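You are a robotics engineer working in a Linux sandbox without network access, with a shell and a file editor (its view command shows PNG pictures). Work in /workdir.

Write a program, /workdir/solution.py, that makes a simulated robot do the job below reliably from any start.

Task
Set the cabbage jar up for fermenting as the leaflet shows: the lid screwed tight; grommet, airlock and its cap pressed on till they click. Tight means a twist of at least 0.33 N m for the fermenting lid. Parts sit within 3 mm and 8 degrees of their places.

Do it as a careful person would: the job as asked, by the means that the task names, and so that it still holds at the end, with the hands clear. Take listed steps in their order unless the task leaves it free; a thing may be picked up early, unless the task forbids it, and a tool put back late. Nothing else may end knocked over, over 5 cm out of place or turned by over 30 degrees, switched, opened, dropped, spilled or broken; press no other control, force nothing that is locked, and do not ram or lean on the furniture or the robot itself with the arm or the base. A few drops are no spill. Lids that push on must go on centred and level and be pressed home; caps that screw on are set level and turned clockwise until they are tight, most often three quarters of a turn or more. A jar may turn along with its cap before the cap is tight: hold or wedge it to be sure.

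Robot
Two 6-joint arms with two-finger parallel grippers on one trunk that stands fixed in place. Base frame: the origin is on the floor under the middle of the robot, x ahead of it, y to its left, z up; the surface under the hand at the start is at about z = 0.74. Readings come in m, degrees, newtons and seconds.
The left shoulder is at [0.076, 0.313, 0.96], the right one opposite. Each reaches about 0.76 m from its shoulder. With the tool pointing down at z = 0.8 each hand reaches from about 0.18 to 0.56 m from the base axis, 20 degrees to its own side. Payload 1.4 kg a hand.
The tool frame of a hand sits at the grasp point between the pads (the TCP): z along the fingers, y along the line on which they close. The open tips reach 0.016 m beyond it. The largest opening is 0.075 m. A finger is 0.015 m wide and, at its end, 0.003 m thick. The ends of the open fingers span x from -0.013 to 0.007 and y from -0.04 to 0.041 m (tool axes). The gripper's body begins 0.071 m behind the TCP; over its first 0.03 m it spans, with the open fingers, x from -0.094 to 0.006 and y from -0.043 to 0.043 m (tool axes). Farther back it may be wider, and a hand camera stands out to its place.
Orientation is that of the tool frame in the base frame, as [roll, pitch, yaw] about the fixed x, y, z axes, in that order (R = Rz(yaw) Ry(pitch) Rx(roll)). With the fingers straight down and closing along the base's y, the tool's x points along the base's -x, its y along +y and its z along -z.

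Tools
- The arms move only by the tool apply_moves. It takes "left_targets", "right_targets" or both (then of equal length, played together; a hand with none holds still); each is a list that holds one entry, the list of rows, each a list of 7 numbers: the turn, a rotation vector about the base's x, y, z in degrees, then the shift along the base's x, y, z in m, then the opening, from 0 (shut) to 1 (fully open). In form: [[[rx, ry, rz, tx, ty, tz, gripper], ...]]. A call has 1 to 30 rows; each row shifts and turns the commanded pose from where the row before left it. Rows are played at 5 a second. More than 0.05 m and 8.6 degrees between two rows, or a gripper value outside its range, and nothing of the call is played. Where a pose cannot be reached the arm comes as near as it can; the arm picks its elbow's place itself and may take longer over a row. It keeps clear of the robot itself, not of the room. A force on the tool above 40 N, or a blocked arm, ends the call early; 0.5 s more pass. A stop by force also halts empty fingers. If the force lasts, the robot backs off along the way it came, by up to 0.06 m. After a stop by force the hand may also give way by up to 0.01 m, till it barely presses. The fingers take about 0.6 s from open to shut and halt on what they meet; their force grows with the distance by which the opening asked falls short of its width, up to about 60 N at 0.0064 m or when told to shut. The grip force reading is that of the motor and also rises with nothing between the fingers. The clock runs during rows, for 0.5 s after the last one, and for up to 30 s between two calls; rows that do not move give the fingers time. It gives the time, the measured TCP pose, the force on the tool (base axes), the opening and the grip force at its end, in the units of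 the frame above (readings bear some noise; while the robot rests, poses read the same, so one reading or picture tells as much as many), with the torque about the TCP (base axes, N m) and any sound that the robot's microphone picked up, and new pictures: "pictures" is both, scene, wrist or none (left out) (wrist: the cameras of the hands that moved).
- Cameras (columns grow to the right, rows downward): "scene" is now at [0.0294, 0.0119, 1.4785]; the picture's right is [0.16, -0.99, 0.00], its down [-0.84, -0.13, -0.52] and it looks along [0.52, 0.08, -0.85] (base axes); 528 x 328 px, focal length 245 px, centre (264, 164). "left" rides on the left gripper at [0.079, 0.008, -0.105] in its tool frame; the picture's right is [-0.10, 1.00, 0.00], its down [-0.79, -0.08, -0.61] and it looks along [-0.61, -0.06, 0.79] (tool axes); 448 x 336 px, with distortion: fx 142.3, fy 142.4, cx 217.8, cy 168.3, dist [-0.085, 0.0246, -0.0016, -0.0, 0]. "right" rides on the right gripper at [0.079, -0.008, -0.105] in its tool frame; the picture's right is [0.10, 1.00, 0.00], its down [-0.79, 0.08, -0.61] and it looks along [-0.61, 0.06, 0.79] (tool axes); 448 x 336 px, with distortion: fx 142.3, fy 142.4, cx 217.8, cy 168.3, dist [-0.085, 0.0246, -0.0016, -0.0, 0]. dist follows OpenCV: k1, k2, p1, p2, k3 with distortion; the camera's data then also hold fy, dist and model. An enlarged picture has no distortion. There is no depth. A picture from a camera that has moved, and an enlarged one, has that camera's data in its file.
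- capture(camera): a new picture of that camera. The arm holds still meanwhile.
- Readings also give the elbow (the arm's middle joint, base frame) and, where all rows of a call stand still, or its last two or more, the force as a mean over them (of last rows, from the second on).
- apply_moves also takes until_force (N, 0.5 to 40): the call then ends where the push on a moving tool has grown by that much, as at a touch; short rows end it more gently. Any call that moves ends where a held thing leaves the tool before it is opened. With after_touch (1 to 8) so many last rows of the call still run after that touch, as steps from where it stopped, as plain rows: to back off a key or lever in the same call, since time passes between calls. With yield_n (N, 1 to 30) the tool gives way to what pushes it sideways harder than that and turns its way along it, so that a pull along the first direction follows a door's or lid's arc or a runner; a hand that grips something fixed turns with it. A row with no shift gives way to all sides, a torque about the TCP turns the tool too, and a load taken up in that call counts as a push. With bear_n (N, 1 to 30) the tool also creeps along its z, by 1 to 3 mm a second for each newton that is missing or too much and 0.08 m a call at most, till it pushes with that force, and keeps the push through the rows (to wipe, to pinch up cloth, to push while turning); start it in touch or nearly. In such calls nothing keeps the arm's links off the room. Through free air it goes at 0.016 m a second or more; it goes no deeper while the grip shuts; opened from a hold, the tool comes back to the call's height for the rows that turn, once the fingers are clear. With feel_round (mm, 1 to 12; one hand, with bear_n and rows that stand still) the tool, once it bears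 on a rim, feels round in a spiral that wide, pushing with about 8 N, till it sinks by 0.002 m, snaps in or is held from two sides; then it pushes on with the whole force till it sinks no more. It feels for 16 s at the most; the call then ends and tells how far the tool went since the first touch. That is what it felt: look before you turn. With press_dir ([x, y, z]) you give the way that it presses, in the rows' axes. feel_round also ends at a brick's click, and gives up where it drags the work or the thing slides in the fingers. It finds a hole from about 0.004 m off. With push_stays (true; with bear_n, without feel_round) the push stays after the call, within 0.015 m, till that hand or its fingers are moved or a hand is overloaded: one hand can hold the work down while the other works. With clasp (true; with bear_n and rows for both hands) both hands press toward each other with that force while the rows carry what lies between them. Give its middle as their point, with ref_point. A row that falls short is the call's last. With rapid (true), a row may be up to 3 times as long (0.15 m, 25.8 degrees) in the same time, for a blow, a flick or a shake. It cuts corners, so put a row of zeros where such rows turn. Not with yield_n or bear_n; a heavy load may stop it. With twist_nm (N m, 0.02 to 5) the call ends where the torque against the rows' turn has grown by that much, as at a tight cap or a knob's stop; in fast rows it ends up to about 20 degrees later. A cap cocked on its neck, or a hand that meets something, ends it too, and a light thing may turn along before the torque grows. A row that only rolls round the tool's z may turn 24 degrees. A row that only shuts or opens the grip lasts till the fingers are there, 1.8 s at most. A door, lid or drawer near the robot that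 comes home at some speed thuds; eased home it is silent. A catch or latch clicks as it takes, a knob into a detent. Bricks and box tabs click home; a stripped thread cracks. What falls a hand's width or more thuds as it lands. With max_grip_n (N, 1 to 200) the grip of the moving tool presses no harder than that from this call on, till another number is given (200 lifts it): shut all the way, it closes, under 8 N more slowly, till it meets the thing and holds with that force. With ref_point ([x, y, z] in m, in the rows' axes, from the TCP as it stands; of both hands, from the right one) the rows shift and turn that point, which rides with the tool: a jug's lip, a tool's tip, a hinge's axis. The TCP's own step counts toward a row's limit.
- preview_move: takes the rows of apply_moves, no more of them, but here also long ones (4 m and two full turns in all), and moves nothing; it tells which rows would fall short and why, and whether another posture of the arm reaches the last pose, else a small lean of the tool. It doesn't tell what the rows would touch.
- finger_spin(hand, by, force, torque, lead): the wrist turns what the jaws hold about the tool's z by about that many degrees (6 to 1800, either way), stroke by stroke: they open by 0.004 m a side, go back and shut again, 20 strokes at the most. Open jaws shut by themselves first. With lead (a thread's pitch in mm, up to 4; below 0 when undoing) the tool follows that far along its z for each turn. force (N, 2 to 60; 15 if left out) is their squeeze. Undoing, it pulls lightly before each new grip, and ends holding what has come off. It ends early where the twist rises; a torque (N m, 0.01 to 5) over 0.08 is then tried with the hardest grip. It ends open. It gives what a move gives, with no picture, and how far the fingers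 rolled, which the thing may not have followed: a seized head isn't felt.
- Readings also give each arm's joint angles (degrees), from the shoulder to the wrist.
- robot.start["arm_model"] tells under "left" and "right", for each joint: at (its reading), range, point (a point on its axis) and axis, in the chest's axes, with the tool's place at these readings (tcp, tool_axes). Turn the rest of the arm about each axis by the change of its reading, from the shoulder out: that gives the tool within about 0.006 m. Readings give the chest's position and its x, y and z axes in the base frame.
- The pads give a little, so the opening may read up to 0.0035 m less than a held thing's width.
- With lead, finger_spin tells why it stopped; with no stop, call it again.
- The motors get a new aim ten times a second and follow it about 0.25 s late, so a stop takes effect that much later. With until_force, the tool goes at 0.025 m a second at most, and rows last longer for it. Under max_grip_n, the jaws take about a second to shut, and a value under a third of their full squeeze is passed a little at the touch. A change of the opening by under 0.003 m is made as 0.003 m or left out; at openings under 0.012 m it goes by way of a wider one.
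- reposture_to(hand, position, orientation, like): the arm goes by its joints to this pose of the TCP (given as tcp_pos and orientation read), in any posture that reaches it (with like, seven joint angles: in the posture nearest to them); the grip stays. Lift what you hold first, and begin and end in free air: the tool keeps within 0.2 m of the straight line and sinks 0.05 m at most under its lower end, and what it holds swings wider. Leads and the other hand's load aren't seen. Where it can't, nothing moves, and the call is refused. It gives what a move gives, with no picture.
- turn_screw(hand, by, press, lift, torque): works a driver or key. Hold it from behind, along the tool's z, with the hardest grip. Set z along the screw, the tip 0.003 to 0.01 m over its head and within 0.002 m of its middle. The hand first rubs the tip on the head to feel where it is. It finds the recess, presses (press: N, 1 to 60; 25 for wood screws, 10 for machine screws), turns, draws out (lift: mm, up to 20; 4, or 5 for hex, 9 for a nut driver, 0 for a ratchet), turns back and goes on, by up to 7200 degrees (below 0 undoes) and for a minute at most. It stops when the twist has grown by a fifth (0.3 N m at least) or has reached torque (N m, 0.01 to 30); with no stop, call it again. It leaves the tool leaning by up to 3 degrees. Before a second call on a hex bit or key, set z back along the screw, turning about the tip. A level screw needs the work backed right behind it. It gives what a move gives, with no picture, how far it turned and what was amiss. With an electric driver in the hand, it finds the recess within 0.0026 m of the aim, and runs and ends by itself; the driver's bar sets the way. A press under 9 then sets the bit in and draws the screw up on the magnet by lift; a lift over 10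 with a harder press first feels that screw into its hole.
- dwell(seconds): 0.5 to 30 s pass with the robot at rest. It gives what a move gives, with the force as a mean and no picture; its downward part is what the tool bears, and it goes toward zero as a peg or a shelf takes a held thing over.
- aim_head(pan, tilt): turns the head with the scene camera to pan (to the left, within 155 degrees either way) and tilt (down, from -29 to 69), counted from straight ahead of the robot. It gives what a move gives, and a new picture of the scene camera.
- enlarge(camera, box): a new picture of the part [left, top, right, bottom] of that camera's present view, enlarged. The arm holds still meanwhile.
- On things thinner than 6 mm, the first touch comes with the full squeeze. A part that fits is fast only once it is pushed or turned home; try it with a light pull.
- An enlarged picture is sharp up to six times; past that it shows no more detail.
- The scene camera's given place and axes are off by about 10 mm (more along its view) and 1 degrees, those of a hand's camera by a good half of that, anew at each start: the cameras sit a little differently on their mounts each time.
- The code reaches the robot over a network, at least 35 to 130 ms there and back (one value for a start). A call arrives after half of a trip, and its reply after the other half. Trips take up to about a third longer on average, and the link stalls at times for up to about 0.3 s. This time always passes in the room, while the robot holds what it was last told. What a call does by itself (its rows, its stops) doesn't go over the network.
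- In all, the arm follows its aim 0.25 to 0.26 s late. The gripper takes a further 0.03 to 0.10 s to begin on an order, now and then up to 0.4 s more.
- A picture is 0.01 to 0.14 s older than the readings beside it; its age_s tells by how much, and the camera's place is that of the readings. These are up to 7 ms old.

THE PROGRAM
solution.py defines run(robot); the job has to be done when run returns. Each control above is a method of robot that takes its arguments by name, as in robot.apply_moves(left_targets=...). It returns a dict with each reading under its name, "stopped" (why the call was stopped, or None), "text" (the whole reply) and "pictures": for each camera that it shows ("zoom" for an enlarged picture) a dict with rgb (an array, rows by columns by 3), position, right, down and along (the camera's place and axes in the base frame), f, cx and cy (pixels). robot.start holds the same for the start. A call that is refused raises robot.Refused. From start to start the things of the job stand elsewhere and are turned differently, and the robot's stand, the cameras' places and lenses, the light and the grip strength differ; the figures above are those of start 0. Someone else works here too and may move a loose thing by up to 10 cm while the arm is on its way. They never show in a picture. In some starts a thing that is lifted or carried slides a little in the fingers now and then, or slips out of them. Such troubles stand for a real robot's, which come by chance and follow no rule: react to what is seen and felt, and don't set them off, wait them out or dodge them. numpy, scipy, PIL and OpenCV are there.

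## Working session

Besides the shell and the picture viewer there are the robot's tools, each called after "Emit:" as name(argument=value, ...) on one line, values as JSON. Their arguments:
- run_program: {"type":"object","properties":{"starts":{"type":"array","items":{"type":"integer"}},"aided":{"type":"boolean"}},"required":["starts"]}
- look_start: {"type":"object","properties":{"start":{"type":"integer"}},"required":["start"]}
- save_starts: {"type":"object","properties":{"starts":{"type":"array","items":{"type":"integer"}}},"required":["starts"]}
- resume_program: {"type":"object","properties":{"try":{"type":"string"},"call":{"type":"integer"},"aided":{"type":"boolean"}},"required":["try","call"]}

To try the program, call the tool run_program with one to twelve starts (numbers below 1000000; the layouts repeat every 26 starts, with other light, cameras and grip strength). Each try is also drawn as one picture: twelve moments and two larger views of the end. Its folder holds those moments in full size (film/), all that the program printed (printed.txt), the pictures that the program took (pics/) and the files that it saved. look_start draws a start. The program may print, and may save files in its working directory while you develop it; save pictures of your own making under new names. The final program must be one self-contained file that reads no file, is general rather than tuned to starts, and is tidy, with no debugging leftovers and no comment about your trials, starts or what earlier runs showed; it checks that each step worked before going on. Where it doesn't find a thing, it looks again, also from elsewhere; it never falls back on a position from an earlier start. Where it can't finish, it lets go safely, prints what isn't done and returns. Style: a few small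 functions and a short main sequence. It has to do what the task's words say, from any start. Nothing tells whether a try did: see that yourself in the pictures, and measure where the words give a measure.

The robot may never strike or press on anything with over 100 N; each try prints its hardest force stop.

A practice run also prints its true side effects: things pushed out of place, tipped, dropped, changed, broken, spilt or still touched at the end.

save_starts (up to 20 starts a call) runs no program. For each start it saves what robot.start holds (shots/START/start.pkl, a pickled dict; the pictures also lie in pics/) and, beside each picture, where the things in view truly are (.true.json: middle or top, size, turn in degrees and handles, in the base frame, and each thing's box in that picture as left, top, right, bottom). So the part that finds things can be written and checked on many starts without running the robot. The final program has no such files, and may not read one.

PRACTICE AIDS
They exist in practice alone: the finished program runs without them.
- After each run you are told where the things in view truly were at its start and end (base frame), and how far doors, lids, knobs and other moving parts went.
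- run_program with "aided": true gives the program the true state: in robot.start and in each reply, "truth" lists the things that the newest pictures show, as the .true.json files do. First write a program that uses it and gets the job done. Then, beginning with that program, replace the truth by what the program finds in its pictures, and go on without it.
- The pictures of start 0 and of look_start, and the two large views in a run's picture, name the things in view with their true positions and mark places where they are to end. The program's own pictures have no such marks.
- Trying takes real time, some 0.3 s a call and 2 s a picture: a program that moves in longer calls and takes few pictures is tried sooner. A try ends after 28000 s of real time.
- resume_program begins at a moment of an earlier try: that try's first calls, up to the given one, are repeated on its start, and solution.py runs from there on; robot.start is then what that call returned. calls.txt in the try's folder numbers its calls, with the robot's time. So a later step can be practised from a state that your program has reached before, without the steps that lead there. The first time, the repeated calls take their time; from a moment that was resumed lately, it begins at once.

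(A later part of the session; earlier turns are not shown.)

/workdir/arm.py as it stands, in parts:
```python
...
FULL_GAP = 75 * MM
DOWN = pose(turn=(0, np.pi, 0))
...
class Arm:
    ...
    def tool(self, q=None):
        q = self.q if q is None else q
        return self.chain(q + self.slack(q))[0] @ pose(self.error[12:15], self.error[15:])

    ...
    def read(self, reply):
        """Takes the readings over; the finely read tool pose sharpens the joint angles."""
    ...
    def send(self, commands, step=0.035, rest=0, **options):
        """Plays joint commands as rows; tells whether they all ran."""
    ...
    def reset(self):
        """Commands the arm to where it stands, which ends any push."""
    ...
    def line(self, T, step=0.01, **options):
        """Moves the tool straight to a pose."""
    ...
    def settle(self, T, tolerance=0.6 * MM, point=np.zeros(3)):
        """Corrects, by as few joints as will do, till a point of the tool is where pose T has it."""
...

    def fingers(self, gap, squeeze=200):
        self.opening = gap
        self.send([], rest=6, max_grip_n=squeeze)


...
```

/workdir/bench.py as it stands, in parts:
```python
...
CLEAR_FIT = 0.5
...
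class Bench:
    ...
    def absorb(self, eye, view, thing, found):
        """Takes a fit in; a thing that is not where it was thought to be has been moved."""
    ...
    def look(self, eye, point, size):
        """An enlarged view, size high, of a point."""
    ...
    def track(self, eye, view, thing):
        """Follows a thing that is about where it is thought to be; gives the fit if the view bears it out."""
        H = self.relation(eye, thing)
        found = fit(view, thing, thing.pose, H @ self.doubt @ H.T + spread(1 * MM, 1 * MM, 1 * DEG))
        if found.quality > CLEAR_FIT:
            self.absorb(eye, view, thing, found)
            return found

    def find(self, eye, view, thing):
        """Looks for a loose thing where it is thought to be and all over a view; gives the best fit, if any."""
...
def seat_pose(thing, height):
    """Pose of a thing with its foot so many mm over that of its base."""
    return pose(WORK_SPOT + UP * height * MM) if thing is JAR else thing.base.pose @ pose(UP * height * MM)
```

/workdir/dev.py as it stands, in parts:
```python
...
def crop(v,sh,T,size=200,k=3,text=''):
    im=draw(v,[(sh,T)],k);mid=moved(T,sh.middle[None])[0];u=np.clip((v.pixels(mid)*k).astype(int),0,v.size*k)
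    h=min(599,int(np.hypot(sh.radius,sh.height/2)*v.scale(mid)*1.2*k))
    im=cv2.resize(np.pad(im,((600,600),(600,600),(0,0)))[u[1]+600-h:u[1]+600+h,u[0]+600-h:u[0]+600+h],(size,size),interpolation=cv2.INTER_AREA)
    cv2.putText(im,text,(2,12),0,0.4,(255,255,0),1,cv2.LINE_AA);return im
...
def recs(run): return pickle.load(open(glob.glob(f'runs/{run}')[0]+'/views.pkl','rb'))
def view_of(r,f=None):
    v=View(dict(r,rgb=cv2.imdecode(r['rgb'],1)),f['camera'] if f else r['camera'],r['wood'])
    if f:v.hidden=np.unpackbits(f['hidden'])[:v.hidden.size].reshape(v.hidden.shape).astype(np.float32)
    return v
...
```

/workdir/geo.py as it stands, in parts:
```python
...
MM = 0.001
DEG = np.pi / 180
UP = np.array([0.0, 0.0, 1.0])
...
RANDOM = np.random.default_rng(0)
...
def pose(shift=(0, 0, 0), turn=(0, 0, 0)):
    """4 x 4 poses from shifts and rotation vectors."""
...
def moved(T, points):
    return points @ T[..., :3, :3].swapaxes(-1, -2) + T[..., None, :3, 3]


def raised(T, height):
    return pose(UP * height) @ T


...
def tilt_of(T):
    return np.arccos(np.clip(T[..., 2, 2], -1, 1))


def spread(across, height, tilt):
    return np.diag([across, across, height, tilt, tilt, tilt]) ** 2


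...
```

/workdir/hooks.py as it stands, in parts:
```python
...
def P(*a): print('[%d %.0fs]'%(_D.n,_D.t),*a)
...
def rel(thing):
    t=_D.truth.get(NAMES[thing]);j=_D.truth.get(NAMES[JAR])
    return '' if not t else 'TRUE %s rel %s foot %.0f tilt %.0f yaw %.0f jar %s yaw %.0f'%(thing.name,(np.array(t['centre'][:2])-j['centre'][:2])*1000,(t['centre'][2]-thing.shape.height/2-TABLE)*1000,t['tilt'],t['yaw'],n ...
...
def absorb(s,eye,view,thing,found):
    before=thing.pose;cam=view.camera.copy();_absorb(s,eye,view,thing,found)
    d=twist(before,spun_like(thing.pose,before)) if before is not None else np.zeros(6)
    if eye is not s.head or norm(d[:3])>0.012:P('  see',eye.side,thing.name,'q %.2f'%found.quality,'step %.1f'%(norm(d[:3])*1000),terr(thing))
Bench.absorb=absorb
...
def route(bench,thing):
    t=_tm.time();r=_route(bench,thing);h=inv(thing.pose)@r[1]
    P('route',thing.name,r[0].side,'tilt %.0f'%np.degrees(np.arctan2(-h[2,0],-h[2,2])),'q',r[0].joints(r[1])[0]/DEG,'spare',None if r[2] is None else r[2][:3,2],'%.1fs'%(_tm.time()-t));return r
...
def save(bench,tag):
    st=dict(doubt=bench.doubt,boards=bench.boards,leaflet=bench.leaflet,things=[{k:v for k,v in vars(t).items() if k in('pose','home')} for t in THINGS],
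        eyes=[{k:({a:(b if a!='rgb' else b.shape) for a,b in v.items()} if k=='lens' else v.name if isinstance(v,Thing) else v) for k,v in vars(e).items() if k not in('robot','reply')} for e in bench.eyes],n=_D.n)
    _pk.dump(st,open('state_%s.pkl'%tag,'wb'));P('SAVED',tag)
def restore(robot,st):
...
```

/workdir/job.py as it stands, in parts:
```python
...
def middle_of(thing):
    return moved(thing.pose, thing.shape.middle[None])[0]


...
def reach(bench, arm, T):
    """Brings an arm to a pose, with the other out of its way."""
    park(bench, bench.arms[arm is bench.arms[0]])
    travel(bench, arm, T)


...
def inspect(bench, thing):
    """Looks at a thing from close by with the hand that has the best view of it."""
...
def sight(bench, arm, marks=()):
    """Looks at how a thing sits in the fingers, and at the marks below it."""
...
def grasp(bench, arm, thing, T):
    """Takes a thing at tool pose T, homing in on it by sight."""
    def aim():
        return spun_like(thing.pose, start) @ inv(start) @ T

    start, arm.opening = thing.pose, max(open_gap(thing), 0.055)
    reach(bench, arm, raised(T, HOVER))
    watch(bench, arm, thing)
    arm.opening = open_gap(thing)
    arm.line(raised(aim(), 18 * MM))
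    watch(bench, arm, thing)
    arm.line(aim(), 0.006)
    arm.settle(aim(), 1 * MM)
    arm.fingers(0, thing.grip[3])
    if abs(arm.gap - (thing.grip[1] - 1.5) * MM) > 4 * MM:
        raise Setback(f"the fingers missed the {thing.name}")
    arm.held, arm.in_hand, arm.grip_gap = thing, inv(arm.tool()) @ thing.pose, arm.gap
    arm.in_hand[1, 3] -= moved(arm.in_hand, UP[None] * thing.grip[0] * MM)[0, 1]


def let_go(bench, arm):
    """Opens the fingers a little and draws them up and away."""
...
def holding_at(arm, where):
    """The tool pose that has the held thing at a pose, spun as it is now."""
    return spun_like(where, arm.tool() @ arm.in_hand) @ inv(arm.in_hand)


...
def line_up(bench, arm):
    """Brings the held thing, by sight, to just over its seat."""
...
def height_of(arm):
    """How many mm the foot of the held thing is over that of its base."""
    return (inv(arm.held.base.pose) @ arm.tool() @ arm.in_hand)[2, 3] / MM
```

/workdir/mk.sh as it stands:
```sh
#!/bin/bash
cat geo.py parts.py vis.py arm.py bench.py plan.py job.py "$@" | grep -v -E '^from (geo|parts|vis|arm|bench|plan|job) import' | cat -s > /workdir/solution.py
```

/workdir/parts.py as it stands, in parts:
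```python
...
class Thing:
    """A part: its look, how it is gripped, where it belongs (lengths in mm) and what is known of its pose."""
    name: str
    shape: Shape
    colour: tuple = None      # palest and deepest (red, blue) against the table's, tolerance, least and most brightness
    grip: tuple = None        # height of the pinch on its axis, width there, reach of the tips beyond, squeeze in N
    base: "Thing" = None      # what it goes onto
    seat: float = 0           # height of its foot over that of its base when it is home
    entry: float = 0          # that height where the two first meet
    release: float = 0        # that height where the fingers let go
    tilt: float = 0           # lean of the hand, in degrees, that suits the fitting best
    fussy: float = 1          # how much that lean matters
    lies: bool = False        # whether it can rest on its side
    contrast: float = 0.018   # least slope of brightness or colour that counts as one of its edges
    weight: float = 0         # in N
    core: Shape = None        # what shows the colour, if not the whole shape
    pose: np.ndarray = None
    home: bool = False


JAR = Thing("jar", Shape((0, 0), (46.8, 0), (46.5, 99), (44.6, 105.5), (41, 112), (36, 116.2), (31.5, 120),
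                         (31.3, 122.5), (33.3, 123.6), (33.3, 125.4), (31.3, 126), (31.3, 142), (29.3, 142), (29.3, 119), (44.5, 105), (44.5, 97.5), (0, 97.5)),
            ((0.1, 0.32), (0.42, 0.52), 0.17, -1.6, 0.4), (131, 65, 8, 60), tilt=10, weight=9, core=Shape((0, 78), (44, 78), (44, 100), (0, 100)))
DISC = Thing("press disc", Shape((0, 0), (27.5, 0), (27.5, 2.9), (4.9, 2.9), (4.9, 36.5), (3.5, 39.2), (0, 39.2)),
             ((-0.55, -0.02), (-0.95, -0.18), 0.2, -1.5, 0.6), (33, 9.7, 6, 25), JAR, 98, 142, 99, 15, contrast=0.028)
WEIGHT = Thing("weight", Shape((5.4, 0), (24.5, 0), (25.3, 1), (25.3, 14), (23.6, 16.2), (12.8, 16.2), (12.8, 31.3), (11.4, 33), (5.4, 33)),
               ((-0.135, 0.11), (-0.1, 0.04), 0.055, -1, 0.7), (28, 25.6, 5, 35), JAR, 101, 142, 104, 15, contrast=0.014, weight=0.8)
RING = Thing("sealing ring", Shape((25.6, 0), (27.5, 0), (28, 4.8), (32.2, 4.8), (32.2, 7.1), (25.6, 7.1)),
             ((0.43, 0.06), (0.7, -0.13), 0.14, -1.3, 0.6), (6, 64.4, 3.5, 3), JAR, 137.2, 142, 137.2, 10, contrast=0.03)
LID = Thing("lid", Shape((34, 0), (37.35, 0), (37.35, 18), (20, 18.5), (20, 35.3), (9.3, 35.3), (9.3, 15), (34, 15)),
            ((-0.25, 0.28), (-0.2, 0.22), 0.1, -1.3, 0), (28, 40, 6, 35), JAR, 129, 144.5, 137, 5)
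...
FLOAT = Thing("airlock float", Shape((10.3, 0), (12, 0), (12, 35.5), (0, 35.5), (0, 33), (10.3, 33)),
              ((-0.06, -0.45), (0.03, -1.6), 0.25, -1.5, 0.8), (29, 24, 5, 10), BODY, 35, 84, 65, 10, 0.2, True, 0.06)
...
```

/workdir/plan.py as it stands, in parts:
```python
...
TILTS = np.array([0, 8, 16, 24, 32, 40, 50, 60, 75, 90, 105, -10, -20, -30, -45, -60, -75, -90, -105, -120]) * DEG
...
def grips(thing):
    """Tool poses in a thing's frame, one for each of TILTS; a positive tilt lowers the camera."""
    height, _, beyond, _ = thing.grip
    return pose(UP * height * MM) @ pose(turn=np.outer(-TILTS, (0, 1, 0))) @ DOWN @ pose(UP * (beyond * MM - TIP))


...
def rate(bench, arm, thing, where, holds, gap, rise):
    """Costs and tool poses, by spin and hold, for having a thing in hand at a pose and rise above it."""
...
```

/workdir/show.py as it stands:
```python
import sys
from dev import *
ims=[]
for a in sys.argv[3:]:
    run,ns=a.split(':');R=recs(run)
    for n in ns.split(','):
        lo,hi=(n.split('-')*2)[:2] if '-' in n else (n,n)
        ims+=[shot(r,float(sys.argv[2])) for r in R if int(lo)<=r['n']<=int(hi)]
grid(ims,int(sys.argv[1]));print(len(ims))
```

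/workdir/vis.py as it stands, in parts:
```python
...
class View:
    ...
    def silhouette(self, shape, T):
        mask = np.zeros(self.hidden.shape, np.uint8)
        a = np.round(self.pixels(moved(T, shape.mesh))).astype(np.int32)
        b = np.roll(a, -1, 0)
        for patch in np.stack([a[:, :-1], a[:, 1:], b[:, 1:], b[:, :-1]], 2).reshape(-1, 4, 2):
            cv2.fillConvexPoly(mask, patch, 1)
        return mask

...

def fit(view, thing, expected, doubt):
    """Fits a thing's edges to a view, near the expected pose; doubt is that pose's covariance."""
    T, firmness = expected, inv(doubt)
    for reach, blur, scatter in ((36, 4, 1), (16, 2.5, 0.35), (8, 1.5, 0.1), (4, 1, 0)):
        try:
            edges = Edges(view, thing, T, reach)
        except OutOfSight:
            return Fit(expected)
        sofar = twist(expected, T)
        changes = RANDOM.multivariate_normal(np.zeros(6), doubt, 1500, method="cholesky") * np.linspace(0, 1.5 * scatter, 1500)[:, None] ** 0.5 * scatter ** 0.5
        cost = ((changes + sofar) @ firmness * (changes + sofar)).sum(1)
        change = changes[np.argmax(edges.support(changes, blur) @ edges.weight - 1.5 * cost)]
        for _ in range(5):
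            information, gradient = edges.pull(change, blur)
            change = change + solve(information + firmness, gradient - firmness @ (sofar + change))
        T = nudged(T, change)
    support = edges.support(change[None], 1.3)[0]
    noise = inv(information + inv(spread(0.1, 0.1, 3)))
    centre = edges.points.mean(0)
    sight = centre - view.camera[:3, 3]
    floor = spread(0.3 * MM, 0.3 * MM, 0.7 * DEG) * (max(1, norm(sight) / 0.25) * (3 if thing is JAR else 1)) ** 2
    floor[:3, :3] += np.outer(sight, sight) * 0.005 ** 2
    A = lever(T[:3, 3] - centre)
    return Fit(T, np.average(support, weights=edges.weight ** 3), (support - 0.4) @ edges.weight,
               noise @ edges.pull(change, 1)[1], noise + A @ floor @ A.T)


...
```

View /workdir/pics/a.png

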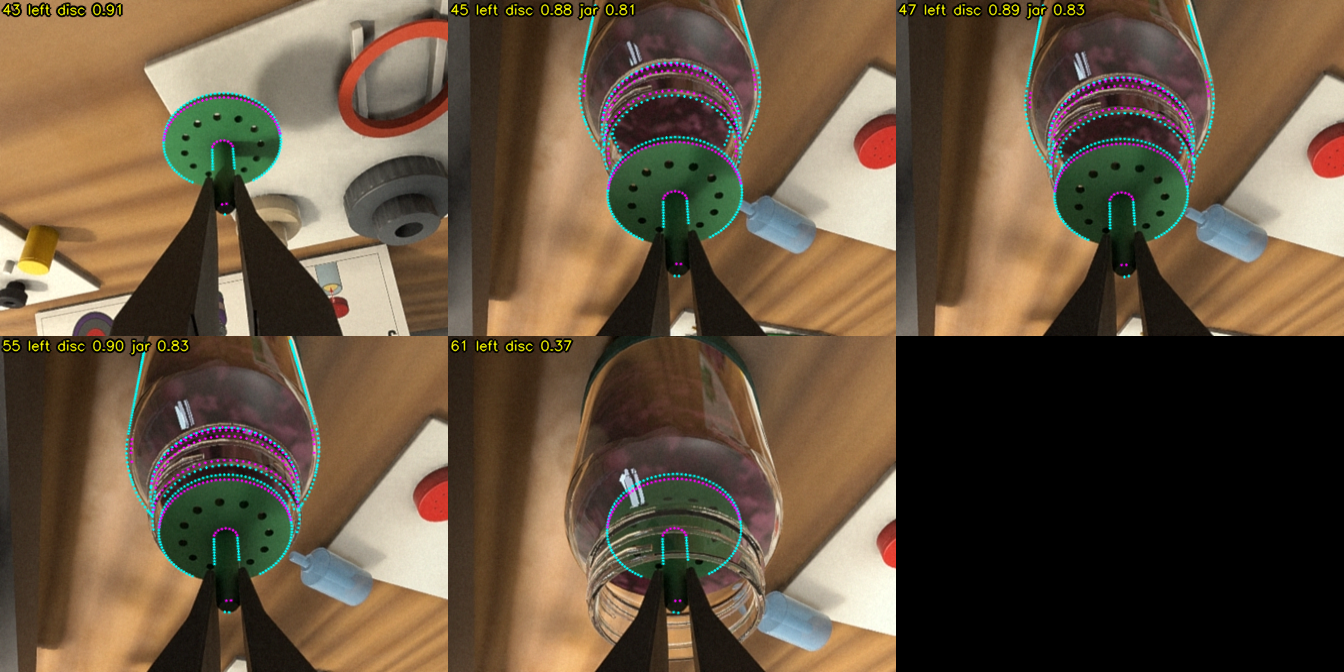

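```bash
cd /workdir && python - <<'E'
from dims import *
r=[r for r in recs('013_start0') if r['n']==61][0];f=r['fits'][0];v=view_of(r,f)
m=cv2.erode(v.silhouette(DISC.shape,f['pose']),np.ones((5,5)))*(v.hidden==0)>0
print(np.percentile(v.colours[m],[10,50,90],axis=0))
for c in(.028,.018,.012):
  for col in(DISC.colour,((-0.36,0.12),(-0.95,-0.18),0.17,-1.5,0.6)):
    t=dataclasses.replace(DISC,contrast=c,colour=col);print(c,fit(v,t,f['expected'],f['doubt']).quality)
E
```

```text
[[-0.62 -0.05 -0.88]
 [-0.45  0.07 -0.45]
 [-0.25  0.23 -0.05]]
0.028 0.3715574645510802
0.028 0.43585889022285024
0.018 0.3990888593522673
0.018 0.469649166987205
0.012 0.4143529853593037
0.012 0.4961685758132513
```

```bash
cd /workdir && python - <<'E'
s=open('parts.py').read()
s=s.replace("((-0.55, -0.02), (-0.95, -0.18), 0.2, -1.5, 0.6), (33, 9.7, 6, 25), JAR, 98, 142, 99, 15, contrast=0.028)","((-0.42, 0.08), (-0.95, -0.18), 0.17, -1.5, 0.6), (33, 9.7, 6, 25), JAR, 100, 142, 100, 15, contrast=0.014)")
s=s.replace("JAR, 101, 142, 104, 15,","JAR, 103, 139, 103, 15,")
open('parts.py','w').write(s)
s=open('bench.py').read()
s=s.replace('''        if found.quality > CLEAR_FIT:
            self.absorb(eye, view, thing, found)
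            return found

    def find''','''        if found.quality > clear_fit(thing):
            self.absorb(eye, view, thing, found)
            return found

    def find''')
s+='''

def clear_fit(thing):
    """The quality at which a fit counts; what is behind glass shows faintly."""
    return CLEAR_FIT * (0.7 if thing.home and thing in (DISC, WEIGHT, FLOAT) else 1)
'''
open('bench.py','w').write(s)
s=open('arm.py').read()
s=s.replace('''    def fingers(self''','''    def bear(self, force, rows=5, **options):
        """Bears down with a force; gives the robot's report."""
        self.send([], rest=rows, bear_n=force, press_dir=[0, 0, -1], **options)
        report = self.reply["text"]
        self.pressed = self.tool()
        self.reset()
        return report

    def fingers(self''')
open('arm.py','w').write(s)
s=open('job.py').read()
s+='''

def lower(bench, arm):
    """Lowers the held thing into or onto its base, feeling round where it catches on a rim."""
    thing = arm.held
    started = max(thing.release, thing.entry - 10)
    arm.line(holding_at(arm, seat_pose(thing, started)), 0.003, rest=1)
    if height_of(arm) > (thing.entry + started) / 2 + 1:
        arm.bear(4, feel_round=5)
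    if height_of(arm) > thing.release + 12:
        arm.line(holding_at(arm, seat_pose(thing, thing.release + 8)), 0.005)
        arm.settle(holding_at(arm, seat_pose(thing, thing.release + 8)), 0.7 * MM, arm.in_hand[:3, 3])
    arm.line(holding_at(arm, seat_pose(thing, thing.release - 1)), 0.003, push=-UP, rest=1)
'''
open('job.py','w').write(s)
E
cat > st.sh <<'E'
#!/bin/bash
python - "$1" "$2" <<'P'
import sys,base64,glob,pickle
d=open(glob.glob(f'runs/{sys.argv[1]}')[0]+f'/state_{sys.argv[2]}.pkl','rb').read()
open('state.py','w').write('import base64\nSTATE=_pk.loads(base64.b64decode(%r))\n'%base64.b64encode(d));print('call',pickle.loads(d)['n'])
P
E
chmod +x st.sh; cat >> hooks.py <<'E'
def peek(b,arm,th):
    v=b.look(arm,middle_of(th),0.14);P(rel(th))
    f=fit(v,th,th.pose,spread(3*MM,3*MM,4*DEG));P('peek',th.name,'q %.2f'%f.quality,(inv(th.base.pose)@f.pose)[:3,3]*1000,'tilt %.1f'%(tilt_of(f.pose)/DEG))
E
cat > exp/e8.py <<'E'
@guarded
def run(robot):
    b=restore(robot,STATE)
    for th in (DISC,WEIGHT,RING):
        inspect(b,th);arm,T,sp=route(b,th);grasp(b,arm,th,T);P('gap %.1f'%(arm.gap*1000));line_up(b,arm)
        lower(b,arm);P('height %.1f'%height_of(arm))
        let_go(b,arm);peek(b,arm,th);th.home=True;th.pose=seat_pose(th,th.seat);save(b,th.name[-4:])
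E
sed -i "s/if eye is not s.head or norm(d\[:3\])>0.012:P/if (eye is not s.head and (norm(d[:3])>0.003 or found.quality<0.65)) or norm(d[:3])>0.012:P/" hooks.py
./st.sh 013_start0 jar; ./mk.sh hooks.py state.py exp/e8.py; sed -n '30,34p' runs/013_start0/calls.txt | cut -c1-150
```

```text
call 32
30 51.2 s apply_moves
31 52.8 s apply_moves
32 52.9 s enlarge
33 56.7 s apply_moves
34 56.8 s enlarge
```

Emit:
resume_program(try="013_start0", call=32, aided=true)

```text
start 0: the program ran to its end; ended at 159 s after 85 calls; force stops 0; side effects: none; picture: runs/014_start0/film.png
truly, at the start (base frame, m): cabbage jar middle [0.425, 0.108, 0.811], turned 18.0 degrees; press disc middle [0.42, 0.219, 0.768], turned 166.0 degrees; stoneware weight middle [0.543, 0.213, 0.764], turned -166.0 degrees; sealing ring middle [0.447, 0.31, 0.76], turned -90.0 degrees; airlock float middle [0.504, 0.02, 0.758], turned 168.0 degrees; fermenting lid middle [0.552, 0.31, 0.766], turned -90.0 degrees; rubber grommet middle [0.56, -0.066, 0.759], turned -40.0 degrees; airlock body middle [0.401, -0.137, 0.765], turned -102.0 degrees; airlock cap middle [0.445, -0.037, 0.756], turned 62.0 degrees; red hose plug middle [0.438, -0.441, 0.756], turned 5.0 degrees; green hose plug middle [0.438, -0.401, 0.756], turned -15.0 degrees; red hose plug middle [0.438, -0.479, 0.756], turned -19.0 degrees; green hose plug middle [0.438, -0.363, 0.756], turned 10.0 degrees; black hose plug middle [0.438, 0.583, 0.756], turned -37.0 degrees; black hose plug middle [0.438, 0.621, 0.756], turned 36.0 degrees; long hose board middle [0.552, -0.46, 0.744], turned -90.0 degrees
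truly, at the end (base frame, m): cabbage jar middle [0.253, -0.022, 0.811], turned -11.0 degrees; press disc middle [0.254, -0.022, 0.86], turned 124.0 degrees; stoneware weight middle [0.255, -0.022, 0.86], turned 152.0 degrees; sealing ring middle [0.482, 0.317, 0.757], turned -99.0 degrees; airlock float middle [0.504, 0.02, 0.758], turned 168.0 degrees; fermenting lid middle [0.552, 0.31, 0.766], turned -90.0 degrees; rubber grommet middle [0.56, -0.066, 0.759], turned -40.0 degrees; airlock body middle [0.401, -0.137, 0.765], turned -102.0 degrees; airlock cap middle [0.445, -0.037, 0.756], turned 62.0 degrees; jar weight board middle [0.502, 0.27, 0.748], turned -90.0 degrees; red hose plug middle [0.438, -0.441, 0.756], turned 5.0 degrees; green hose plug middle [0.438, -0.401, 0.756], turned -15.0 degrees; red hose plug middle [0.438, -0.479, 0.756], turned -19.0 degrees; green hose plug middle [0.438, -0.363, 0.756], turned 10.0 degrees; black hose plug middle [0.438, 0.583, 0.756], turned -37.0 degrees; black hose middle [0.542, 0.602, 0.753]
yaw 124 jar [253.0 -22.0 811.0] yaw -11
[50 77s] sight press disc q 0.90 moved [ 0.1 -0.1 -0.2] 0.3 deg tilt 0.3 off [ -0.9   0.7 153.3] mid [-0.8  0.6] TRUE press disc rel [-1.0  1.0] foot 151 tilt 1 yaw 123 jar [253.0 -22.0 811.0] yaw -11
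[55 80s] sight press disc q 0.88 moved [-0.1 -0.1  0.1] 0.6 deg tilt 0.5 off [  0.2  -0.1 146.3] mid [0.2 0.0] TRUE press disc rel [1.0 1.0] foot 143 tilt 1 yaw 124 jar [253.0 -22.0 811.0] yaw -11
[58 86s] height 102.6
[62 90s] TRUE press disc rel [0.0 2.0] foot 100 tilt 0 yaw 124 jar [253.0 -22.0 811.0] yaw -11
[62 90s] peek press disc q 0.65 [ -1.2   2.2 104.2] tilt 0.5
[62 90s] SAVED disc
[64 94s] route weight left tilt 16 q [ 8.7 54.1 68.8 43.6 87.0 -1.5] spare None 0.4s
[75 108s] gap 25.0
[77 109s] sight weight q 0.63 moved [-2.5  0.0  1.5] 1.3 deg tilt 1.0
[79 114s]   see left press disc q 0.63 step 0.5 err [11.0  5.0 -0.3] tilt 0.0/0
[79 114s] sight weight q 0.64 moved [0.2 0.3 0.0] 0.7 deg tilt 0.3 off [ -3.3  -1.2 170.5] mid [-3.3 -1.3] TRUE weight rel [-2.0 -2.0] foot 167 tilt 0 yaw 151 jar [253.0 -22.0 811.0] yaw -11
[81 115s]   see left press disc q 0.57 step 0.4 err [11.1  5.3 -0.3] tilt 0.0/0
[81 115s] sight weight q 0.67 moved [-0.2 -0.2  0.5] 0.4 deg tilt 0.4 off [  0.8  -0.9 150.7] mid [ 0.8 -0.8] TRUE weight rel [ 2.0 -1.0] foot 149 tilt 1 yaw 151 jar [253.0 -22.0 811.0] yaw -11
[89 121s]   see left press disc q 0.42 step 0.3 err [11.1  4.9 -0.3] tilt 0.0/0
[89 121s] sight weight q 0.69 moved [ 0.2  0.1 -0.2] 0.3 deg tilt 0.2 off [  0.5   0.4 143.2] mid [0.6 0.4] TRUE weight rel [2.0 1.0] foot 141 tilt 0 yaw 151 jar [253.0 -22.0 811.0] yaw -11
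[104 136s] height 106.7
[108 140s] TRUE weight rel [2.0 0.0] foot 104 tilt 0 yaw 152 jar [253.0 -22.0 811.0] yaw -11
[108 140s] peek weight q 0.62 [  1.0  -1.4 106.7] tilt 0.7
[108 140s] SAVED ight
[110 145s]   see left sealing ring q 0.92 step 7.6 err [1.0 3.5 0.1] tilt 2.3/0
[110 145s] route sealing ring left tilt 8 q [-2.7 41.4 95.8 37.9 88.6  5.2] spare None 0.4s
Traceback (most recent call last):
  File "solution.py", line 1052, in run
    try:f(Spy(robot))
        ~^^^^^^^^^^^^
  File "solution.py", line 1066, in run
    inspect(b,th);arm,T,sp=route(b,th);grasp(b,arm,th,T);P('gap %.1f'%(arm.gap*1000));line_up(b,arm)
                                       ~~~~~^^^^^^^^^^^^
  File "solution.py", line 919, in grasp
    raise Setback(f"the fingers missed the {thing.name}")
<run_path>.Setback: the fingers missed the sealing ring

[117 159s] real 165 s, 19 views
```

```bash
cd /workdir && python show.py 3 1 014_start0:108-120 && tail -8 runs/014_start0/calls.txt | cut -c1-200; ls runs/014_start0/film; python - <<'E'
from dev import *
for r in recs('014_start0')[-3:]:print(r['n'],r['truth']['sealing ring']['centre'],r['gap'],r['tool'][:3,3])
E
```

```text
4
110 145.1 s enlarge
111 147.5 s apply_moves
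112 147.6 s enlarge
113 149.5 s apply_moves
114 149.6 s enlarge
115 151.8 s apply_moves
116 152.6 s apply_moves
117 159.0 s apply_moves
00_0s.png
01_21s.png
02_32s.png
03_45s.png
04_57s.png
05_68s.png
06_85s.png
07_99s.png
08_113s.png
09_126s.png
10_145s.png
11_159s.png
110 [0.447, 0.31, 0.76] 0.0749 [0.44 0.31 0.82]
112 [0.447, 0.31, 0.76] 0.0749 [0.45 0.31 0.82]
114 [0.447, 0.31, 0.76] 0.0749 [0.45 0.31 0.79]
```

View /workdir/pics/a.png

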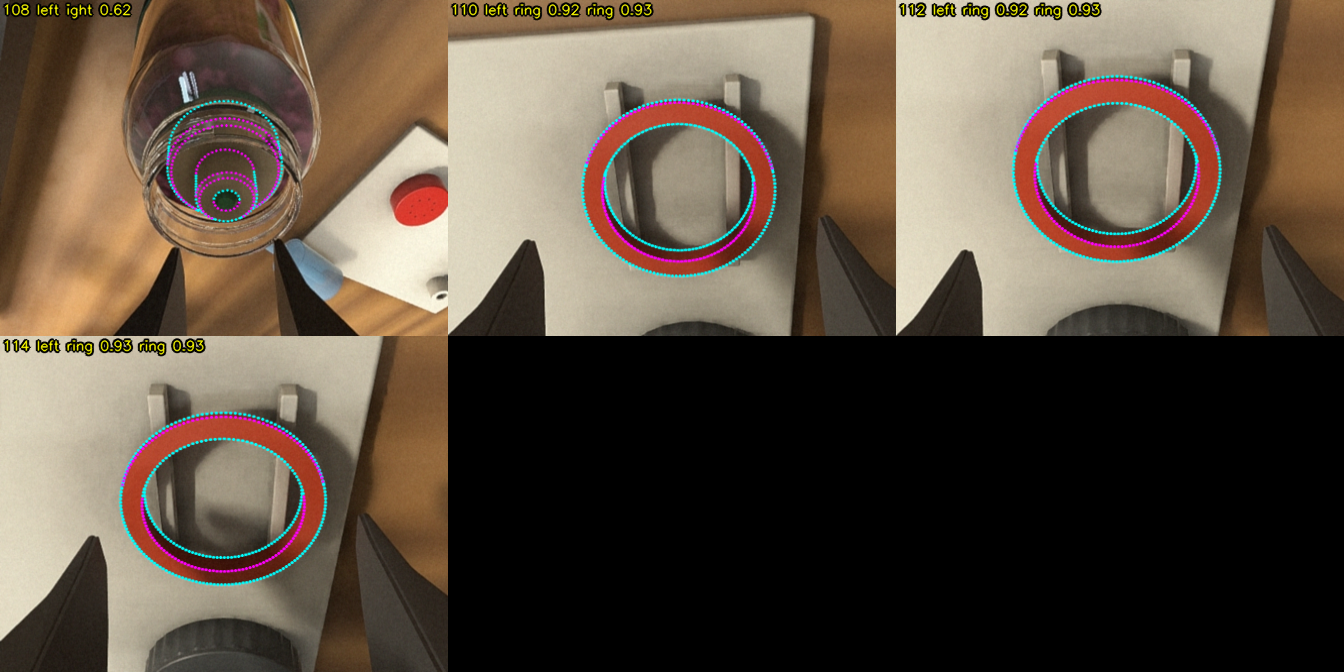

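```bash
cd /workdir && python - <<'E'
from PIL import Image
a=Image.open('runs/014_start0/film.png');print(a.size)
w,h=a.size;a.crop((0,int(h*.55),w,h)).save('pics/a.png')
E
```

```text
(1280, 1000)
```

View /workdir/pics/a.png

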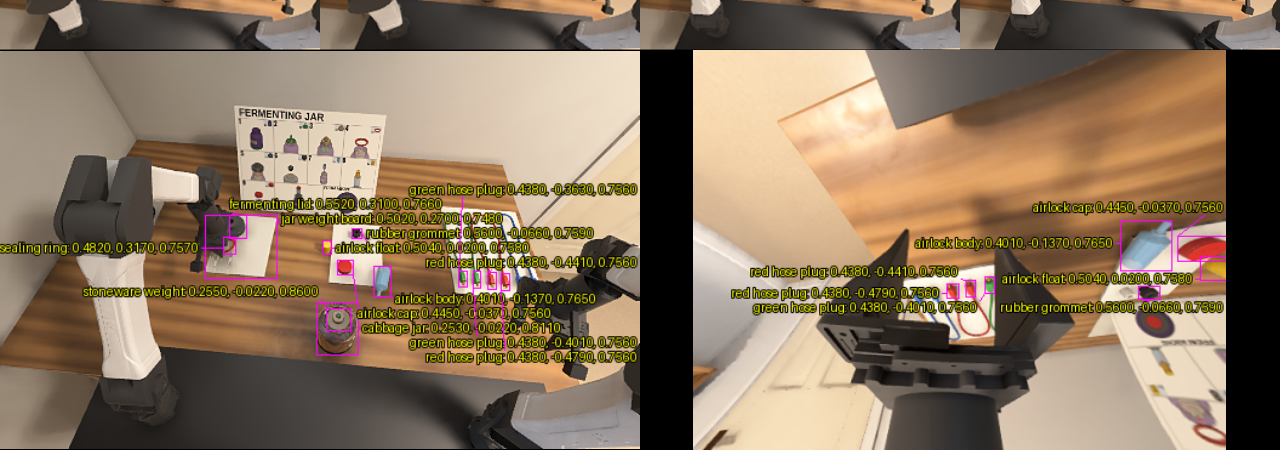

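```bash
cd /workdir && cat > solution.py <<'E'
import numpy as np,cv2
def run(robot):
    ims=[]
    def snap(r):
        z=robot.enlarge(camera='left',box=[130,110,310,245]);ims.append(z['pictures']['zoom']['rgb'])
        print(r['left_width'],r['left_finger_force'],r['left_tcp_pos'],[(t['centre'],t['tilt']) for t in z['truth'] if 'ring' in t['name']])
    snap(robot.start)
    for g in (.068,.064,.060,.055,.045):
        snap(robot.apply_moves(left_targets=[[[0]*6+[g/.075]]*4],max_grip_n=3,pictures='none'))
    cv2.imwrite('a.png',np.vstack([np.hstack(ims[:3]),np.hstack(ims[3:])])[...,::-1])
E
```

```text
(no output)
```

Emit:
resume_program(try="014_start0", call=116, aided=true)

```text
start 0: the program ran to its end; ended at 162 s after 11 calls; force stops 0; side effects: none; picture: runs/015_start0/film.png
truly, at the start (base frame, m): cabbage jar middle [0.425, 0.108, 0.811], turned 18.0 degrees; press disc middle [0.42, 0.219, 0.768], turned 166.0 degrees; stoneware weight middle [0.543, 0.213, 0.764], turned -166.0 degrees; sealing ring middle [0.447, 0.31, 0.76], turned -90.0 degrees; airlock float middle [0.504, 0.02, 0.758], turned 168.0 degrees; fermenting lid middle [0.552, 0.31, 0.766], turned -90.0 degrees; rubber grommet middle [0.56, -0.066, 0.759], turned -40.0 degrees; airlock body middle [0.401, -0.137, 0.765], turned -102.0 degrees; airlock cap middle [0.445, -0.037, 0.756], turned 62.0 degrees; red hose plug middle [0.438, -0.441, 0.756], turned 5.0 degrees; green hose plug middle [0.438, -0.401, 0.756], turned -15.0 degrees; red hose plug middle [0.438, -0.479, 0.756], turned -19.0 degrees; green hose plug middle [0.438, -0.363, 0.756], turned 10.0 degrees; black hose plug middle [0.438, 0.583, 0.756], turned -37.0 degrees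; black hose plug middle [0.438, 0.621, 0.756], turned 36.0 degrees; long hose board middle [0.552, -0.46, 0.744], turned -90.0 degrees
truly, at the end (base frame, m): cabbage jar middle [0.253, -0.022, 0.811], turned -11.0 degrees; press disc middle [0.254, -0.022, 0.86], turned 124.0 degrees; stoneware weight middle [0.255, -0.022, 0.86], turned 152.0 degrees; sealing ring middle [0.452, 0.312, 0.76], turned -98.0 degrees; airlock float middle [0.504, 0.02, 0.758], turned 168.0 degrees; fermenting lid middle [0.552, 0.31, 0.766], turned -90.0 degrees; rubber grommet middle [0.56, -0.066, 0.759], turned -40.0 degrees; airlock body middle [0.401, -0.137, 0.765], turned -102.0 degrees; airlock cap middle [0.445, -0.037, 0.756], turned 62.0 degrees; jar weight board middle [0.502, 0.27, 0.748], turned -90.0 degrees; red hose plug middle [0.438, -0.441, 0.756], turned 5.0 degrees; green hose plug middle [0.438, -0.401, 0.756], turned -15.0 degrees; red hose plug middle [0.438, -0.479, 0.756], turned -19.0 degrees; green hose plug middle [0.438, -0.363, 0.756], turned 10.0 degrees; long hose board middle [0.552, -0.46, 0.744], turned -90.0 degrees; short hose board middle [0.552, 0.64, 0.744], turned -90.0 degrees
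0.0749 0.1 [0.4429, 0.3104, 0.7765] [([0.447, 0.31, 0.76], 0)]
0.0679 0.0 [0.4413, 0.3105, 0.7765] [([0.447, 0.31, 0.76], 0)]
0.064 0.5 [0.4413, 0.3105, 0.7766] [([0.45, 0.311, 0.76], 0)]
0.0601 1.5 [0.4411, 0.3106, 0.7766] [([0.452, 0.312, 0.76], 0)]
0.0534 1.6 [0.4412, 0.3106, 0.7766] [([0.452, 0.312, 0.76], 0)]
0.0452 0.8 [0.4412, 0.3108, 0.7766] [([0.452, 0.312, 0.76], 0)]
```

View /workdir/runs/015_start0/a.png

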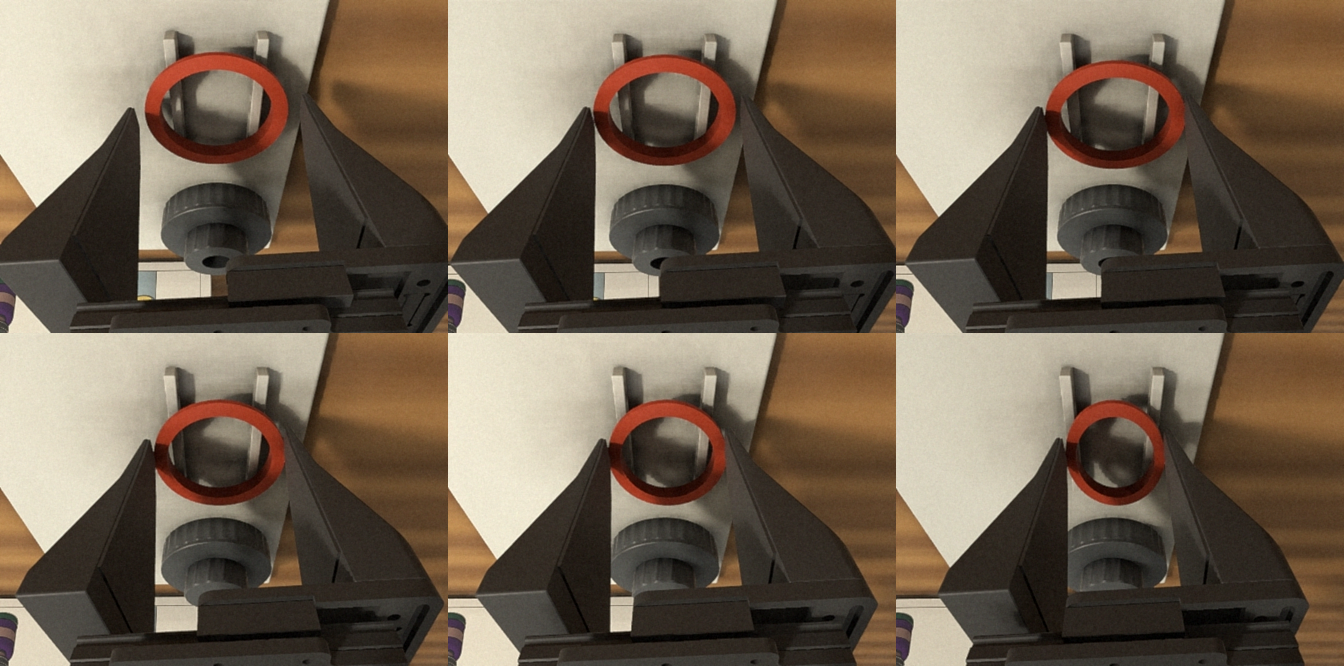

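```bash
cd /workdir && python - <<'E'
s=open('parts.py').read()
s=s.replace("(6, 64.4, 3.5, 3), JAR, 137.2, 142, 137.2, 10, contrast=0.03)","(6, 6.6, 4.5, 10), JAR, 137.2, 142, 137.2, 10, contrast=0.03, aside=28.9)")
s=s.replace("    weight: float = 0 ","    aside: float = 0          # distance of the pinch from its axis\n    weight: float = 0 ")
open('parts.py','w').write(s)
s=open('plan.py').read()
s=s.replace("return pose(UP * height * MM) @ pose(turn=np.outer(-TILTS","return pose(np.array([0, thing.aside, height]) * MM) @ pose(turn=np.outer(-TILTS")
open('plan.py','w').write(s)
s=open('job.py').read()
s=s.replace("arm.in_hand[1, 3] -= moved(arm.in_hand, UP[None] * thing.grip[0] * MM)[0, 1]","arm.in_hand[1, 3] -= moved(arm.in_hand, UP[None] * thing.grip[0] * MM)[0, 1] + thing.aside * MM")
open('job.py','w').write(s)
E
cat > exp/e8.py <<'E'
@guarded
def run(robot):
    b=restore(robot,STATE)
    for th in (RING,LID):
        inspect(b,th);arm,T,sp=route(b,th);grasp(b,arm,th,T);P('gap %.1f'%(arm.gap*1000));line_up(b,arm)
        if th is LID:save(b,'over')
        lower(b,arm);P('height %.1f'%height_of(arm))
        if th is LID:
            arm.line(holding_at(arm,seat_pose(th,128)),0.003,rest=2);P('height %.1f'%height_of(arm));sight(b,arm,[JAR]);save(b,'on');break
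        let_go(b,arm);peek(b,arm,th);th.home=True;th.pose=seat_pose(th,th.seat);save(b,th.name[-4:])
E
./st.sh 014_start0 ight; ./mk.sh hooks.py state.py exp/e8.py
```

```text
call 108
```

Emit:
resume_program(try="014_start0", call=108, aided=true)

```text
start 0: the program ran to its end; ended at 223 s after 54 calls; force stops 0; side effects: none; picture: runs/016_start0/film.png
truly, at the start (base frame, m): cabbage jar middle [0.425, 0.108, 0.811], turned 18.0 degrees; press disc middle [0.42, 0.219, 0.768], turned 166.0 degrees; stoneware weight middle [0.543, 0.213, 0.764], turned -166.0 degrees; sealing ring middle [0.447, 0.31, 0.76], turned -90.0 degrees; airlock float middle [0.504, 0.02, 0.758], turned 168.0 degrees; fermenting lid middle [0.552, 0.31, 0.766], turned -90.0 degrees; rubber grommet middle [0.56, -0.066, 0.759], turned -40.0 degrees; airlock body middle [0.401, -0.137, 0.765], turned -102.0 degrees; airlock cap middle [0.445, -0.037, 0.756], turned 62.0 degrees; red hose plug middle [0.438, -0.441, 0.756], turned 5.0 degrees; green hose plug middle [0.438, -0.401, 0.756], turned -15.0 degrees; red hose plug middle [0.438, -0.479, 0.756], turned -19.0 degrees; green hose plug middle [0.438, -0.363, 0.756], turned 10.0 degrees; black hose plug middle [0.438, 0.583, 0.756], turned -37.0 degrees; black hose plug middle [0.438, 0.621, 0.756], turned 36.0 degrees; long hose board middle [0.552, -0.46, 0.744], turned -90.0 degrees
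truly, at the end (base frame, m): cabbage jar middle [0.253, -0.022, 0.811], turned -11.0 degrees; press disc middle [0.255, -0.022, 0.86], turned 124.0 degrees; stoneware weight middle [0.255, -0.022, 0.86], turned 152.0 degrees; sealing ring middle [0.254, -0.022, 0.881], turned -147.0 degrees; airlock float middle [0.504, 0.02, 0.758], turned 168.0 degrees; fermenting lid middle [0.556, 0.305, 0.766], turned -95.0 degrees; rubber grommet middle [0.56, -0.066, 0.759], turned -40.0 degrees; airlock body middle [0.401, -0.137, 0.765], turned -102.0 degrees; airlock cap middle [0.445, -0.037, 0.756], turned 62.0 degrees; jar weight board middle [0.502, 0.27, 0.748], turned -90.0 degrees; red hose plug middle [0.438, -0.441, 0.756], turned 5.0 degrees; green hose plug middle [0.438, -0.401, 0.756], turned -15.0 degrees; red hose plug middle [0.438, -0.479, 0.756], turned -19.0 degrees; green hose plug middle [0.438, -0.363, 0.756], turned 10.0 degrees; fermenting jar leaflet middle [0.732, 0.095, 0.873], turned -90.0 degrees; long hose board middle [0.552, -0.46, 0.744], turned -90.0 degrees
[110 145s]   see left sealing ring q 0.93 step 7.8 err [0.9 3.4 0.4] tilt 2.2/0
[110 145s] route sealing ring left tilt 8 q [-6.7 41.4 95.7 37.8 88.1  0.9] spare None 0.5s
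[118 156s] gap 7.0
[120 157s] sight sealing ring q 0.95 moved [0.1 0.6 0.9] 0.0 deg tilt 2.2
[122 162s] sight sealing ring q 0.92 moved [ 0.3  0.1 -0.4] 0.9 deg tilt 0.8 off [  0.0   0.0 171.6] mid [0.1 0.1] TRUE sealing ring rel [1.0 0.0] foot 168 tilt 2 yaw -146 jar [253.0 -22.0 811.0] yaw -11
[124 163s] sight sealing ring q 0.92 moved [-0.1 -0.1  0.1] 0.1 deg tilt 0.3 off [  1.1  -0.6 155.4] mid [ 1.1 -0.6] TRUE sealing ring rel [ 2.0 -1.0] foot 152 tilt 2 yaw -146 jar [253.0 -22.0 811.0] yaw -11
[132 169s] sight sealing ring q 0.92 moved [ 0.2  0.1 -0.2] 0.2 deg tilt 0.8 off [ -0.7   0.7 145.7] mid [-0.6  0.7] TRUE sealing ring rel [0.0 0.0] foot 142 tilt 1 yaw -146 jar [253.0 -22.0 811.0] yaw -11
[142 194s] height 141.3
[146 198s] TRUE sealing ring rel [1.0 0.0] foot 137 tilt 0 yaw -147 jar [253.0 -22.0 811.0] yaw -11
[146 198s] peek sealing ring q 0.92 [ -0.6   1.3 141.4] tilt 1.2
[146 198s] SAVED ring
[148 204s] route lid left tilt 8 q [-2.6 66.6 45.2 62.9 89.9 14.1] spare None 0.4s
[160 219s] gap 39.8
[161 222s]    >> apply_moves stopped in row 5 (left hand): the held thing left the tool; the commanded pose is now the measured one
^
  File "solution.py", line 1067, in run
    inspect(b,th);arm,T,sp=route(b,th);grasp(b,arm,th,T);P('gap %.1f'%(arm.gap*1000));line_up(b,arm)
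                                                                                      ~~~~~~~^^^^^^^
  File "solution.py", line 959, in line_up
    carry(bench, arm, seat_pose(thing, thing.release), (thing.entry - thing.release + 30) * MM)
    ~~~~~^^^^^^^^^^^^^^^^^^^^^^^^^^^^^^^^^^^^^^^^^^^^^^^^^^^^^^^^^^^^^^^^^^^^^^^^^^^^^^^^^^^^^^
  File "solution.py", line 942, in carry
    arm.line(raised(arm.tool(), HOVER))
    ~~~~~~~~^^^^^^^^^^^^^^^^^^^^^^^^^^^
  File "solution.py", line 516, in line
    self.follow(path, **options)
    ~~~~~~~~~~~^^^^^^^^^^^^^^^^^
  File "solution.py", line 502, in follow
    raise Setback(self.stop)
<run_path>.Setback: stopped in row 5 (left hand): the held thing left the tool; the commanded pose is now the measured one

[162 223s] real 192 s, 11 views
```

```bash
cd /workdir && cat > exp/e8.py <<'E'
@guarded
def run(robot):
    b=restore(robot,STATE)
    for arm in b.arms:
        for k in range(8):
            holds=pose(turn=np.outer(-TILTS[[0,1,2,3,4]],(0,1,0)))@DOWN@pose(UP*-RANDOM.uniform(.02,.06))
            cost,T=rate(b,arm,None,pose(middle_of(RING)),holds,FULL_GAP,0);cost=cost+RANDOM.uniform(0,2,cost.shape)
            arm.opening=FULL_GAP;reach(b,arm,T[np.unravel_index(cost.argmin(),cost.shape)])
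            v=b.look(arm,middle_of(RING)-UP*.015,.14);b.track(arm,v,RING);fit(v,JAR,JAR.pose,spread(2*MM,2*MM,1*DEG))
    th=LID
    for k in range(3):
        try:
            inspect(b,th);arm,T,sp=route(b,th);grasp(b,arm,th,T);P('gap %.1f'%(arm.gap*1000));line_up(b,arm);break
        except Setback as e:P(e);arm.held=None;arm.fingers(.06);arm.line(raised(arm.tool(),.02))
    save(b,'over')
    for h in (140,136,132,128):
        arm.line(holding_at(arm,seat_pose(th,h)),0.003,rest=2);P(h,'height %.1f'%height_of(arm),arm.reply[arm.side+'_contact_force'])
    sight(b,arm,[JAR]);save(b,'on')
E
./st.sh 016_start0 ring; ./mk.sh hooks.py state.py exp/e8.py
```

```text
call 146
```

Emit:
resume_program(try="016_start0", call=146, aided=true)

```text
start 0: the program ran to its end; ended at 288 s after 63 calls; force stops 0; side effects: kraut lid is still touched; picture: runs/017_start0/film.png
truly, at the start (base frame, m): cabbage jar middle [0.425, 0.108, 0.811], turned 18.0 degrees; press disc middle [0.42, 0.219, 0.768], turned 166.0 degrees; stoneware weight middle [0.543, 0.213, 0.764], turned -166.0 degrees; sealing ring middle [0.447, 0.31, 0.76], turned -90.0 degrees; airlock float middle [0.504, 0.02, 0.758], turned 168.0 degrees; fermenting lid middle [0.552, 0.31, 0.766], turned -90.0 degrees; rubber grommet middle [0.56, -0.066, 0.759], turned -40.0 degrees; airlock body middle [0.401, -0.137, 0.765], turned -102.0 degrees; airlock cap middle [0.445, -0.037, 0.756], turned 62.0 degrees; red hose plug middle [0.438, -0.441, 0.756], turned 5.0 degrees; green hose plug middle [0.438, -0.401, 0.756], turned -15.0 degrees; red hose plug middle [0.438, -0.479, 0.756], turned -19.0 degrees; green hose plug middle [0.438, -0.363, 0.756], turned 10.0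 degrees; black hose plug middle [0.438, 0.583, 0.756], turned -37.0 degrees; black hose plug middle [0.438, 0.621, 0.756], turned 36.0 degrees; long hose board middle [0.552, -0.46, 0.744], turned -90.0 degrees
truly, at the end (base frame, m): cabbage jar middle [0.252, -0.021, 0.811], turned -12.0 degrees; press disc middle [0.254, -0.021, 0.86], turned 124.0 degrees; stoneware weight middle [0.254, -0.021, 0.86], turned 151.0 degrees; airlock float middle [0.504, 0.02, 0.758], turned 168.0 degrees; fermenting lid middle [0.252, -0.02, 0.893], turned -167.0 degrees; rubber grommet middle [0.56, -0.066, 0.759], turned -40.0 degrees; airlock body middle [0.401, -0.137, 0.765], turned -102.0 degrees; airlock cap middle [0.445, -0.037, 0.756], turned 62.0 degrees; green hose plug middle [0.438, -0.401, 0.756], turned -15.0 degrees; red hose plug middle [0.438, -0.441, 0.756], turned 5.0 degrees; green hose plug middle [0.438, -0.363, 0.756], turned 10.0 degrees; red hose plug middle [0.438, -0.479, 0.756], turned -19.0 degrees; airlock board middle [0.502, -0.07, 0.753], turned -90.0 degrees; long hose board middle [0.552, -0.46, 0.744], turned -90.0 degrees; green hose middle [0.576, -0.381, 0.752]; red hose middle [0.576, -0.461, 0.752]
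[165 229s]   see right sealing ring q 0.54 step 2.0 err [ 5.9  4.9 -0.3] tilt 0.0/0
[182 253s]   see left lid q 0.76 step 4.5 err [ 9.3 -5.7 -0.3] tilt 0.8/0
[182 253s] route lid left tilt 8 q [-2.4 66.3 45.5 62.9 90.2 15.7] spare None 0.4s
[189 265s] gap 39.8
[191 267s] sight lid q 0.68 moved [-1.3 -0.1  0.8] 0.7 deg tilt 0.5
[193 272s] sight lid q 0.74 moved [ 0.2 -0.0 -0.0] 0.3 deg tilt 0.7 off [ -2.2  -1.0 175.4] mid [-1.9 -1.3] TRUE lid rel [-2.0  0.0] foot 174 tilt 1 yaw -166 jar [253.0 -22.0 811.0] yaw -11
[196 275s] sight lid q 0.81 moved [ 0.2  0.0 -0.1] 0.3 deg tilt 0.8 off [ -0.1   0.7 156.1] mid [0.0 0.4] TRUE lid rel [-2.0  3.0] foot 154 tilt 1 yaw -166 jar [253.0 -22.0 811.0] yaw -11
[202 279s] sight lid q 0.80 moved [-0.1 -0.0  0.1] 0.2 deg tilt 0.2 off [ -0.5   0.5 148.6] mid [-0.3  0.5] TRUE lid rel [-3.0  3.0] foot 147 tilt 0 yaw -166 jar [253.0 -22.0 811.0] yaw -11
[204 281s] SAVED over
[205 283s] 140 height 145.2 [0.1, -0.3, 6.1]
[206 285s] 136 height 144.5 [-1.2, 0.0, 10.2]
[207 287s] 132 height 135.0 [0.8, -0.5, 7.4]
[208 288s] 128 height 134.8 [0.5, 0.0, 15.8]
[209 288s] sight lid q 0.81 moved [-0.0 -0.2 -0.6] 0.9 deg tilt 0.2 off [  0.9  -1.4 135.9] mid [ 1.0 -1.4] TRUE lid rel [0.0 1.0] foot 135 tilt 0 yaw -167 jar [252.0 -21.0 811.0] yaw -12
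[209 288s] SAVED on
[209 288s] real 177 s, 24 views
```

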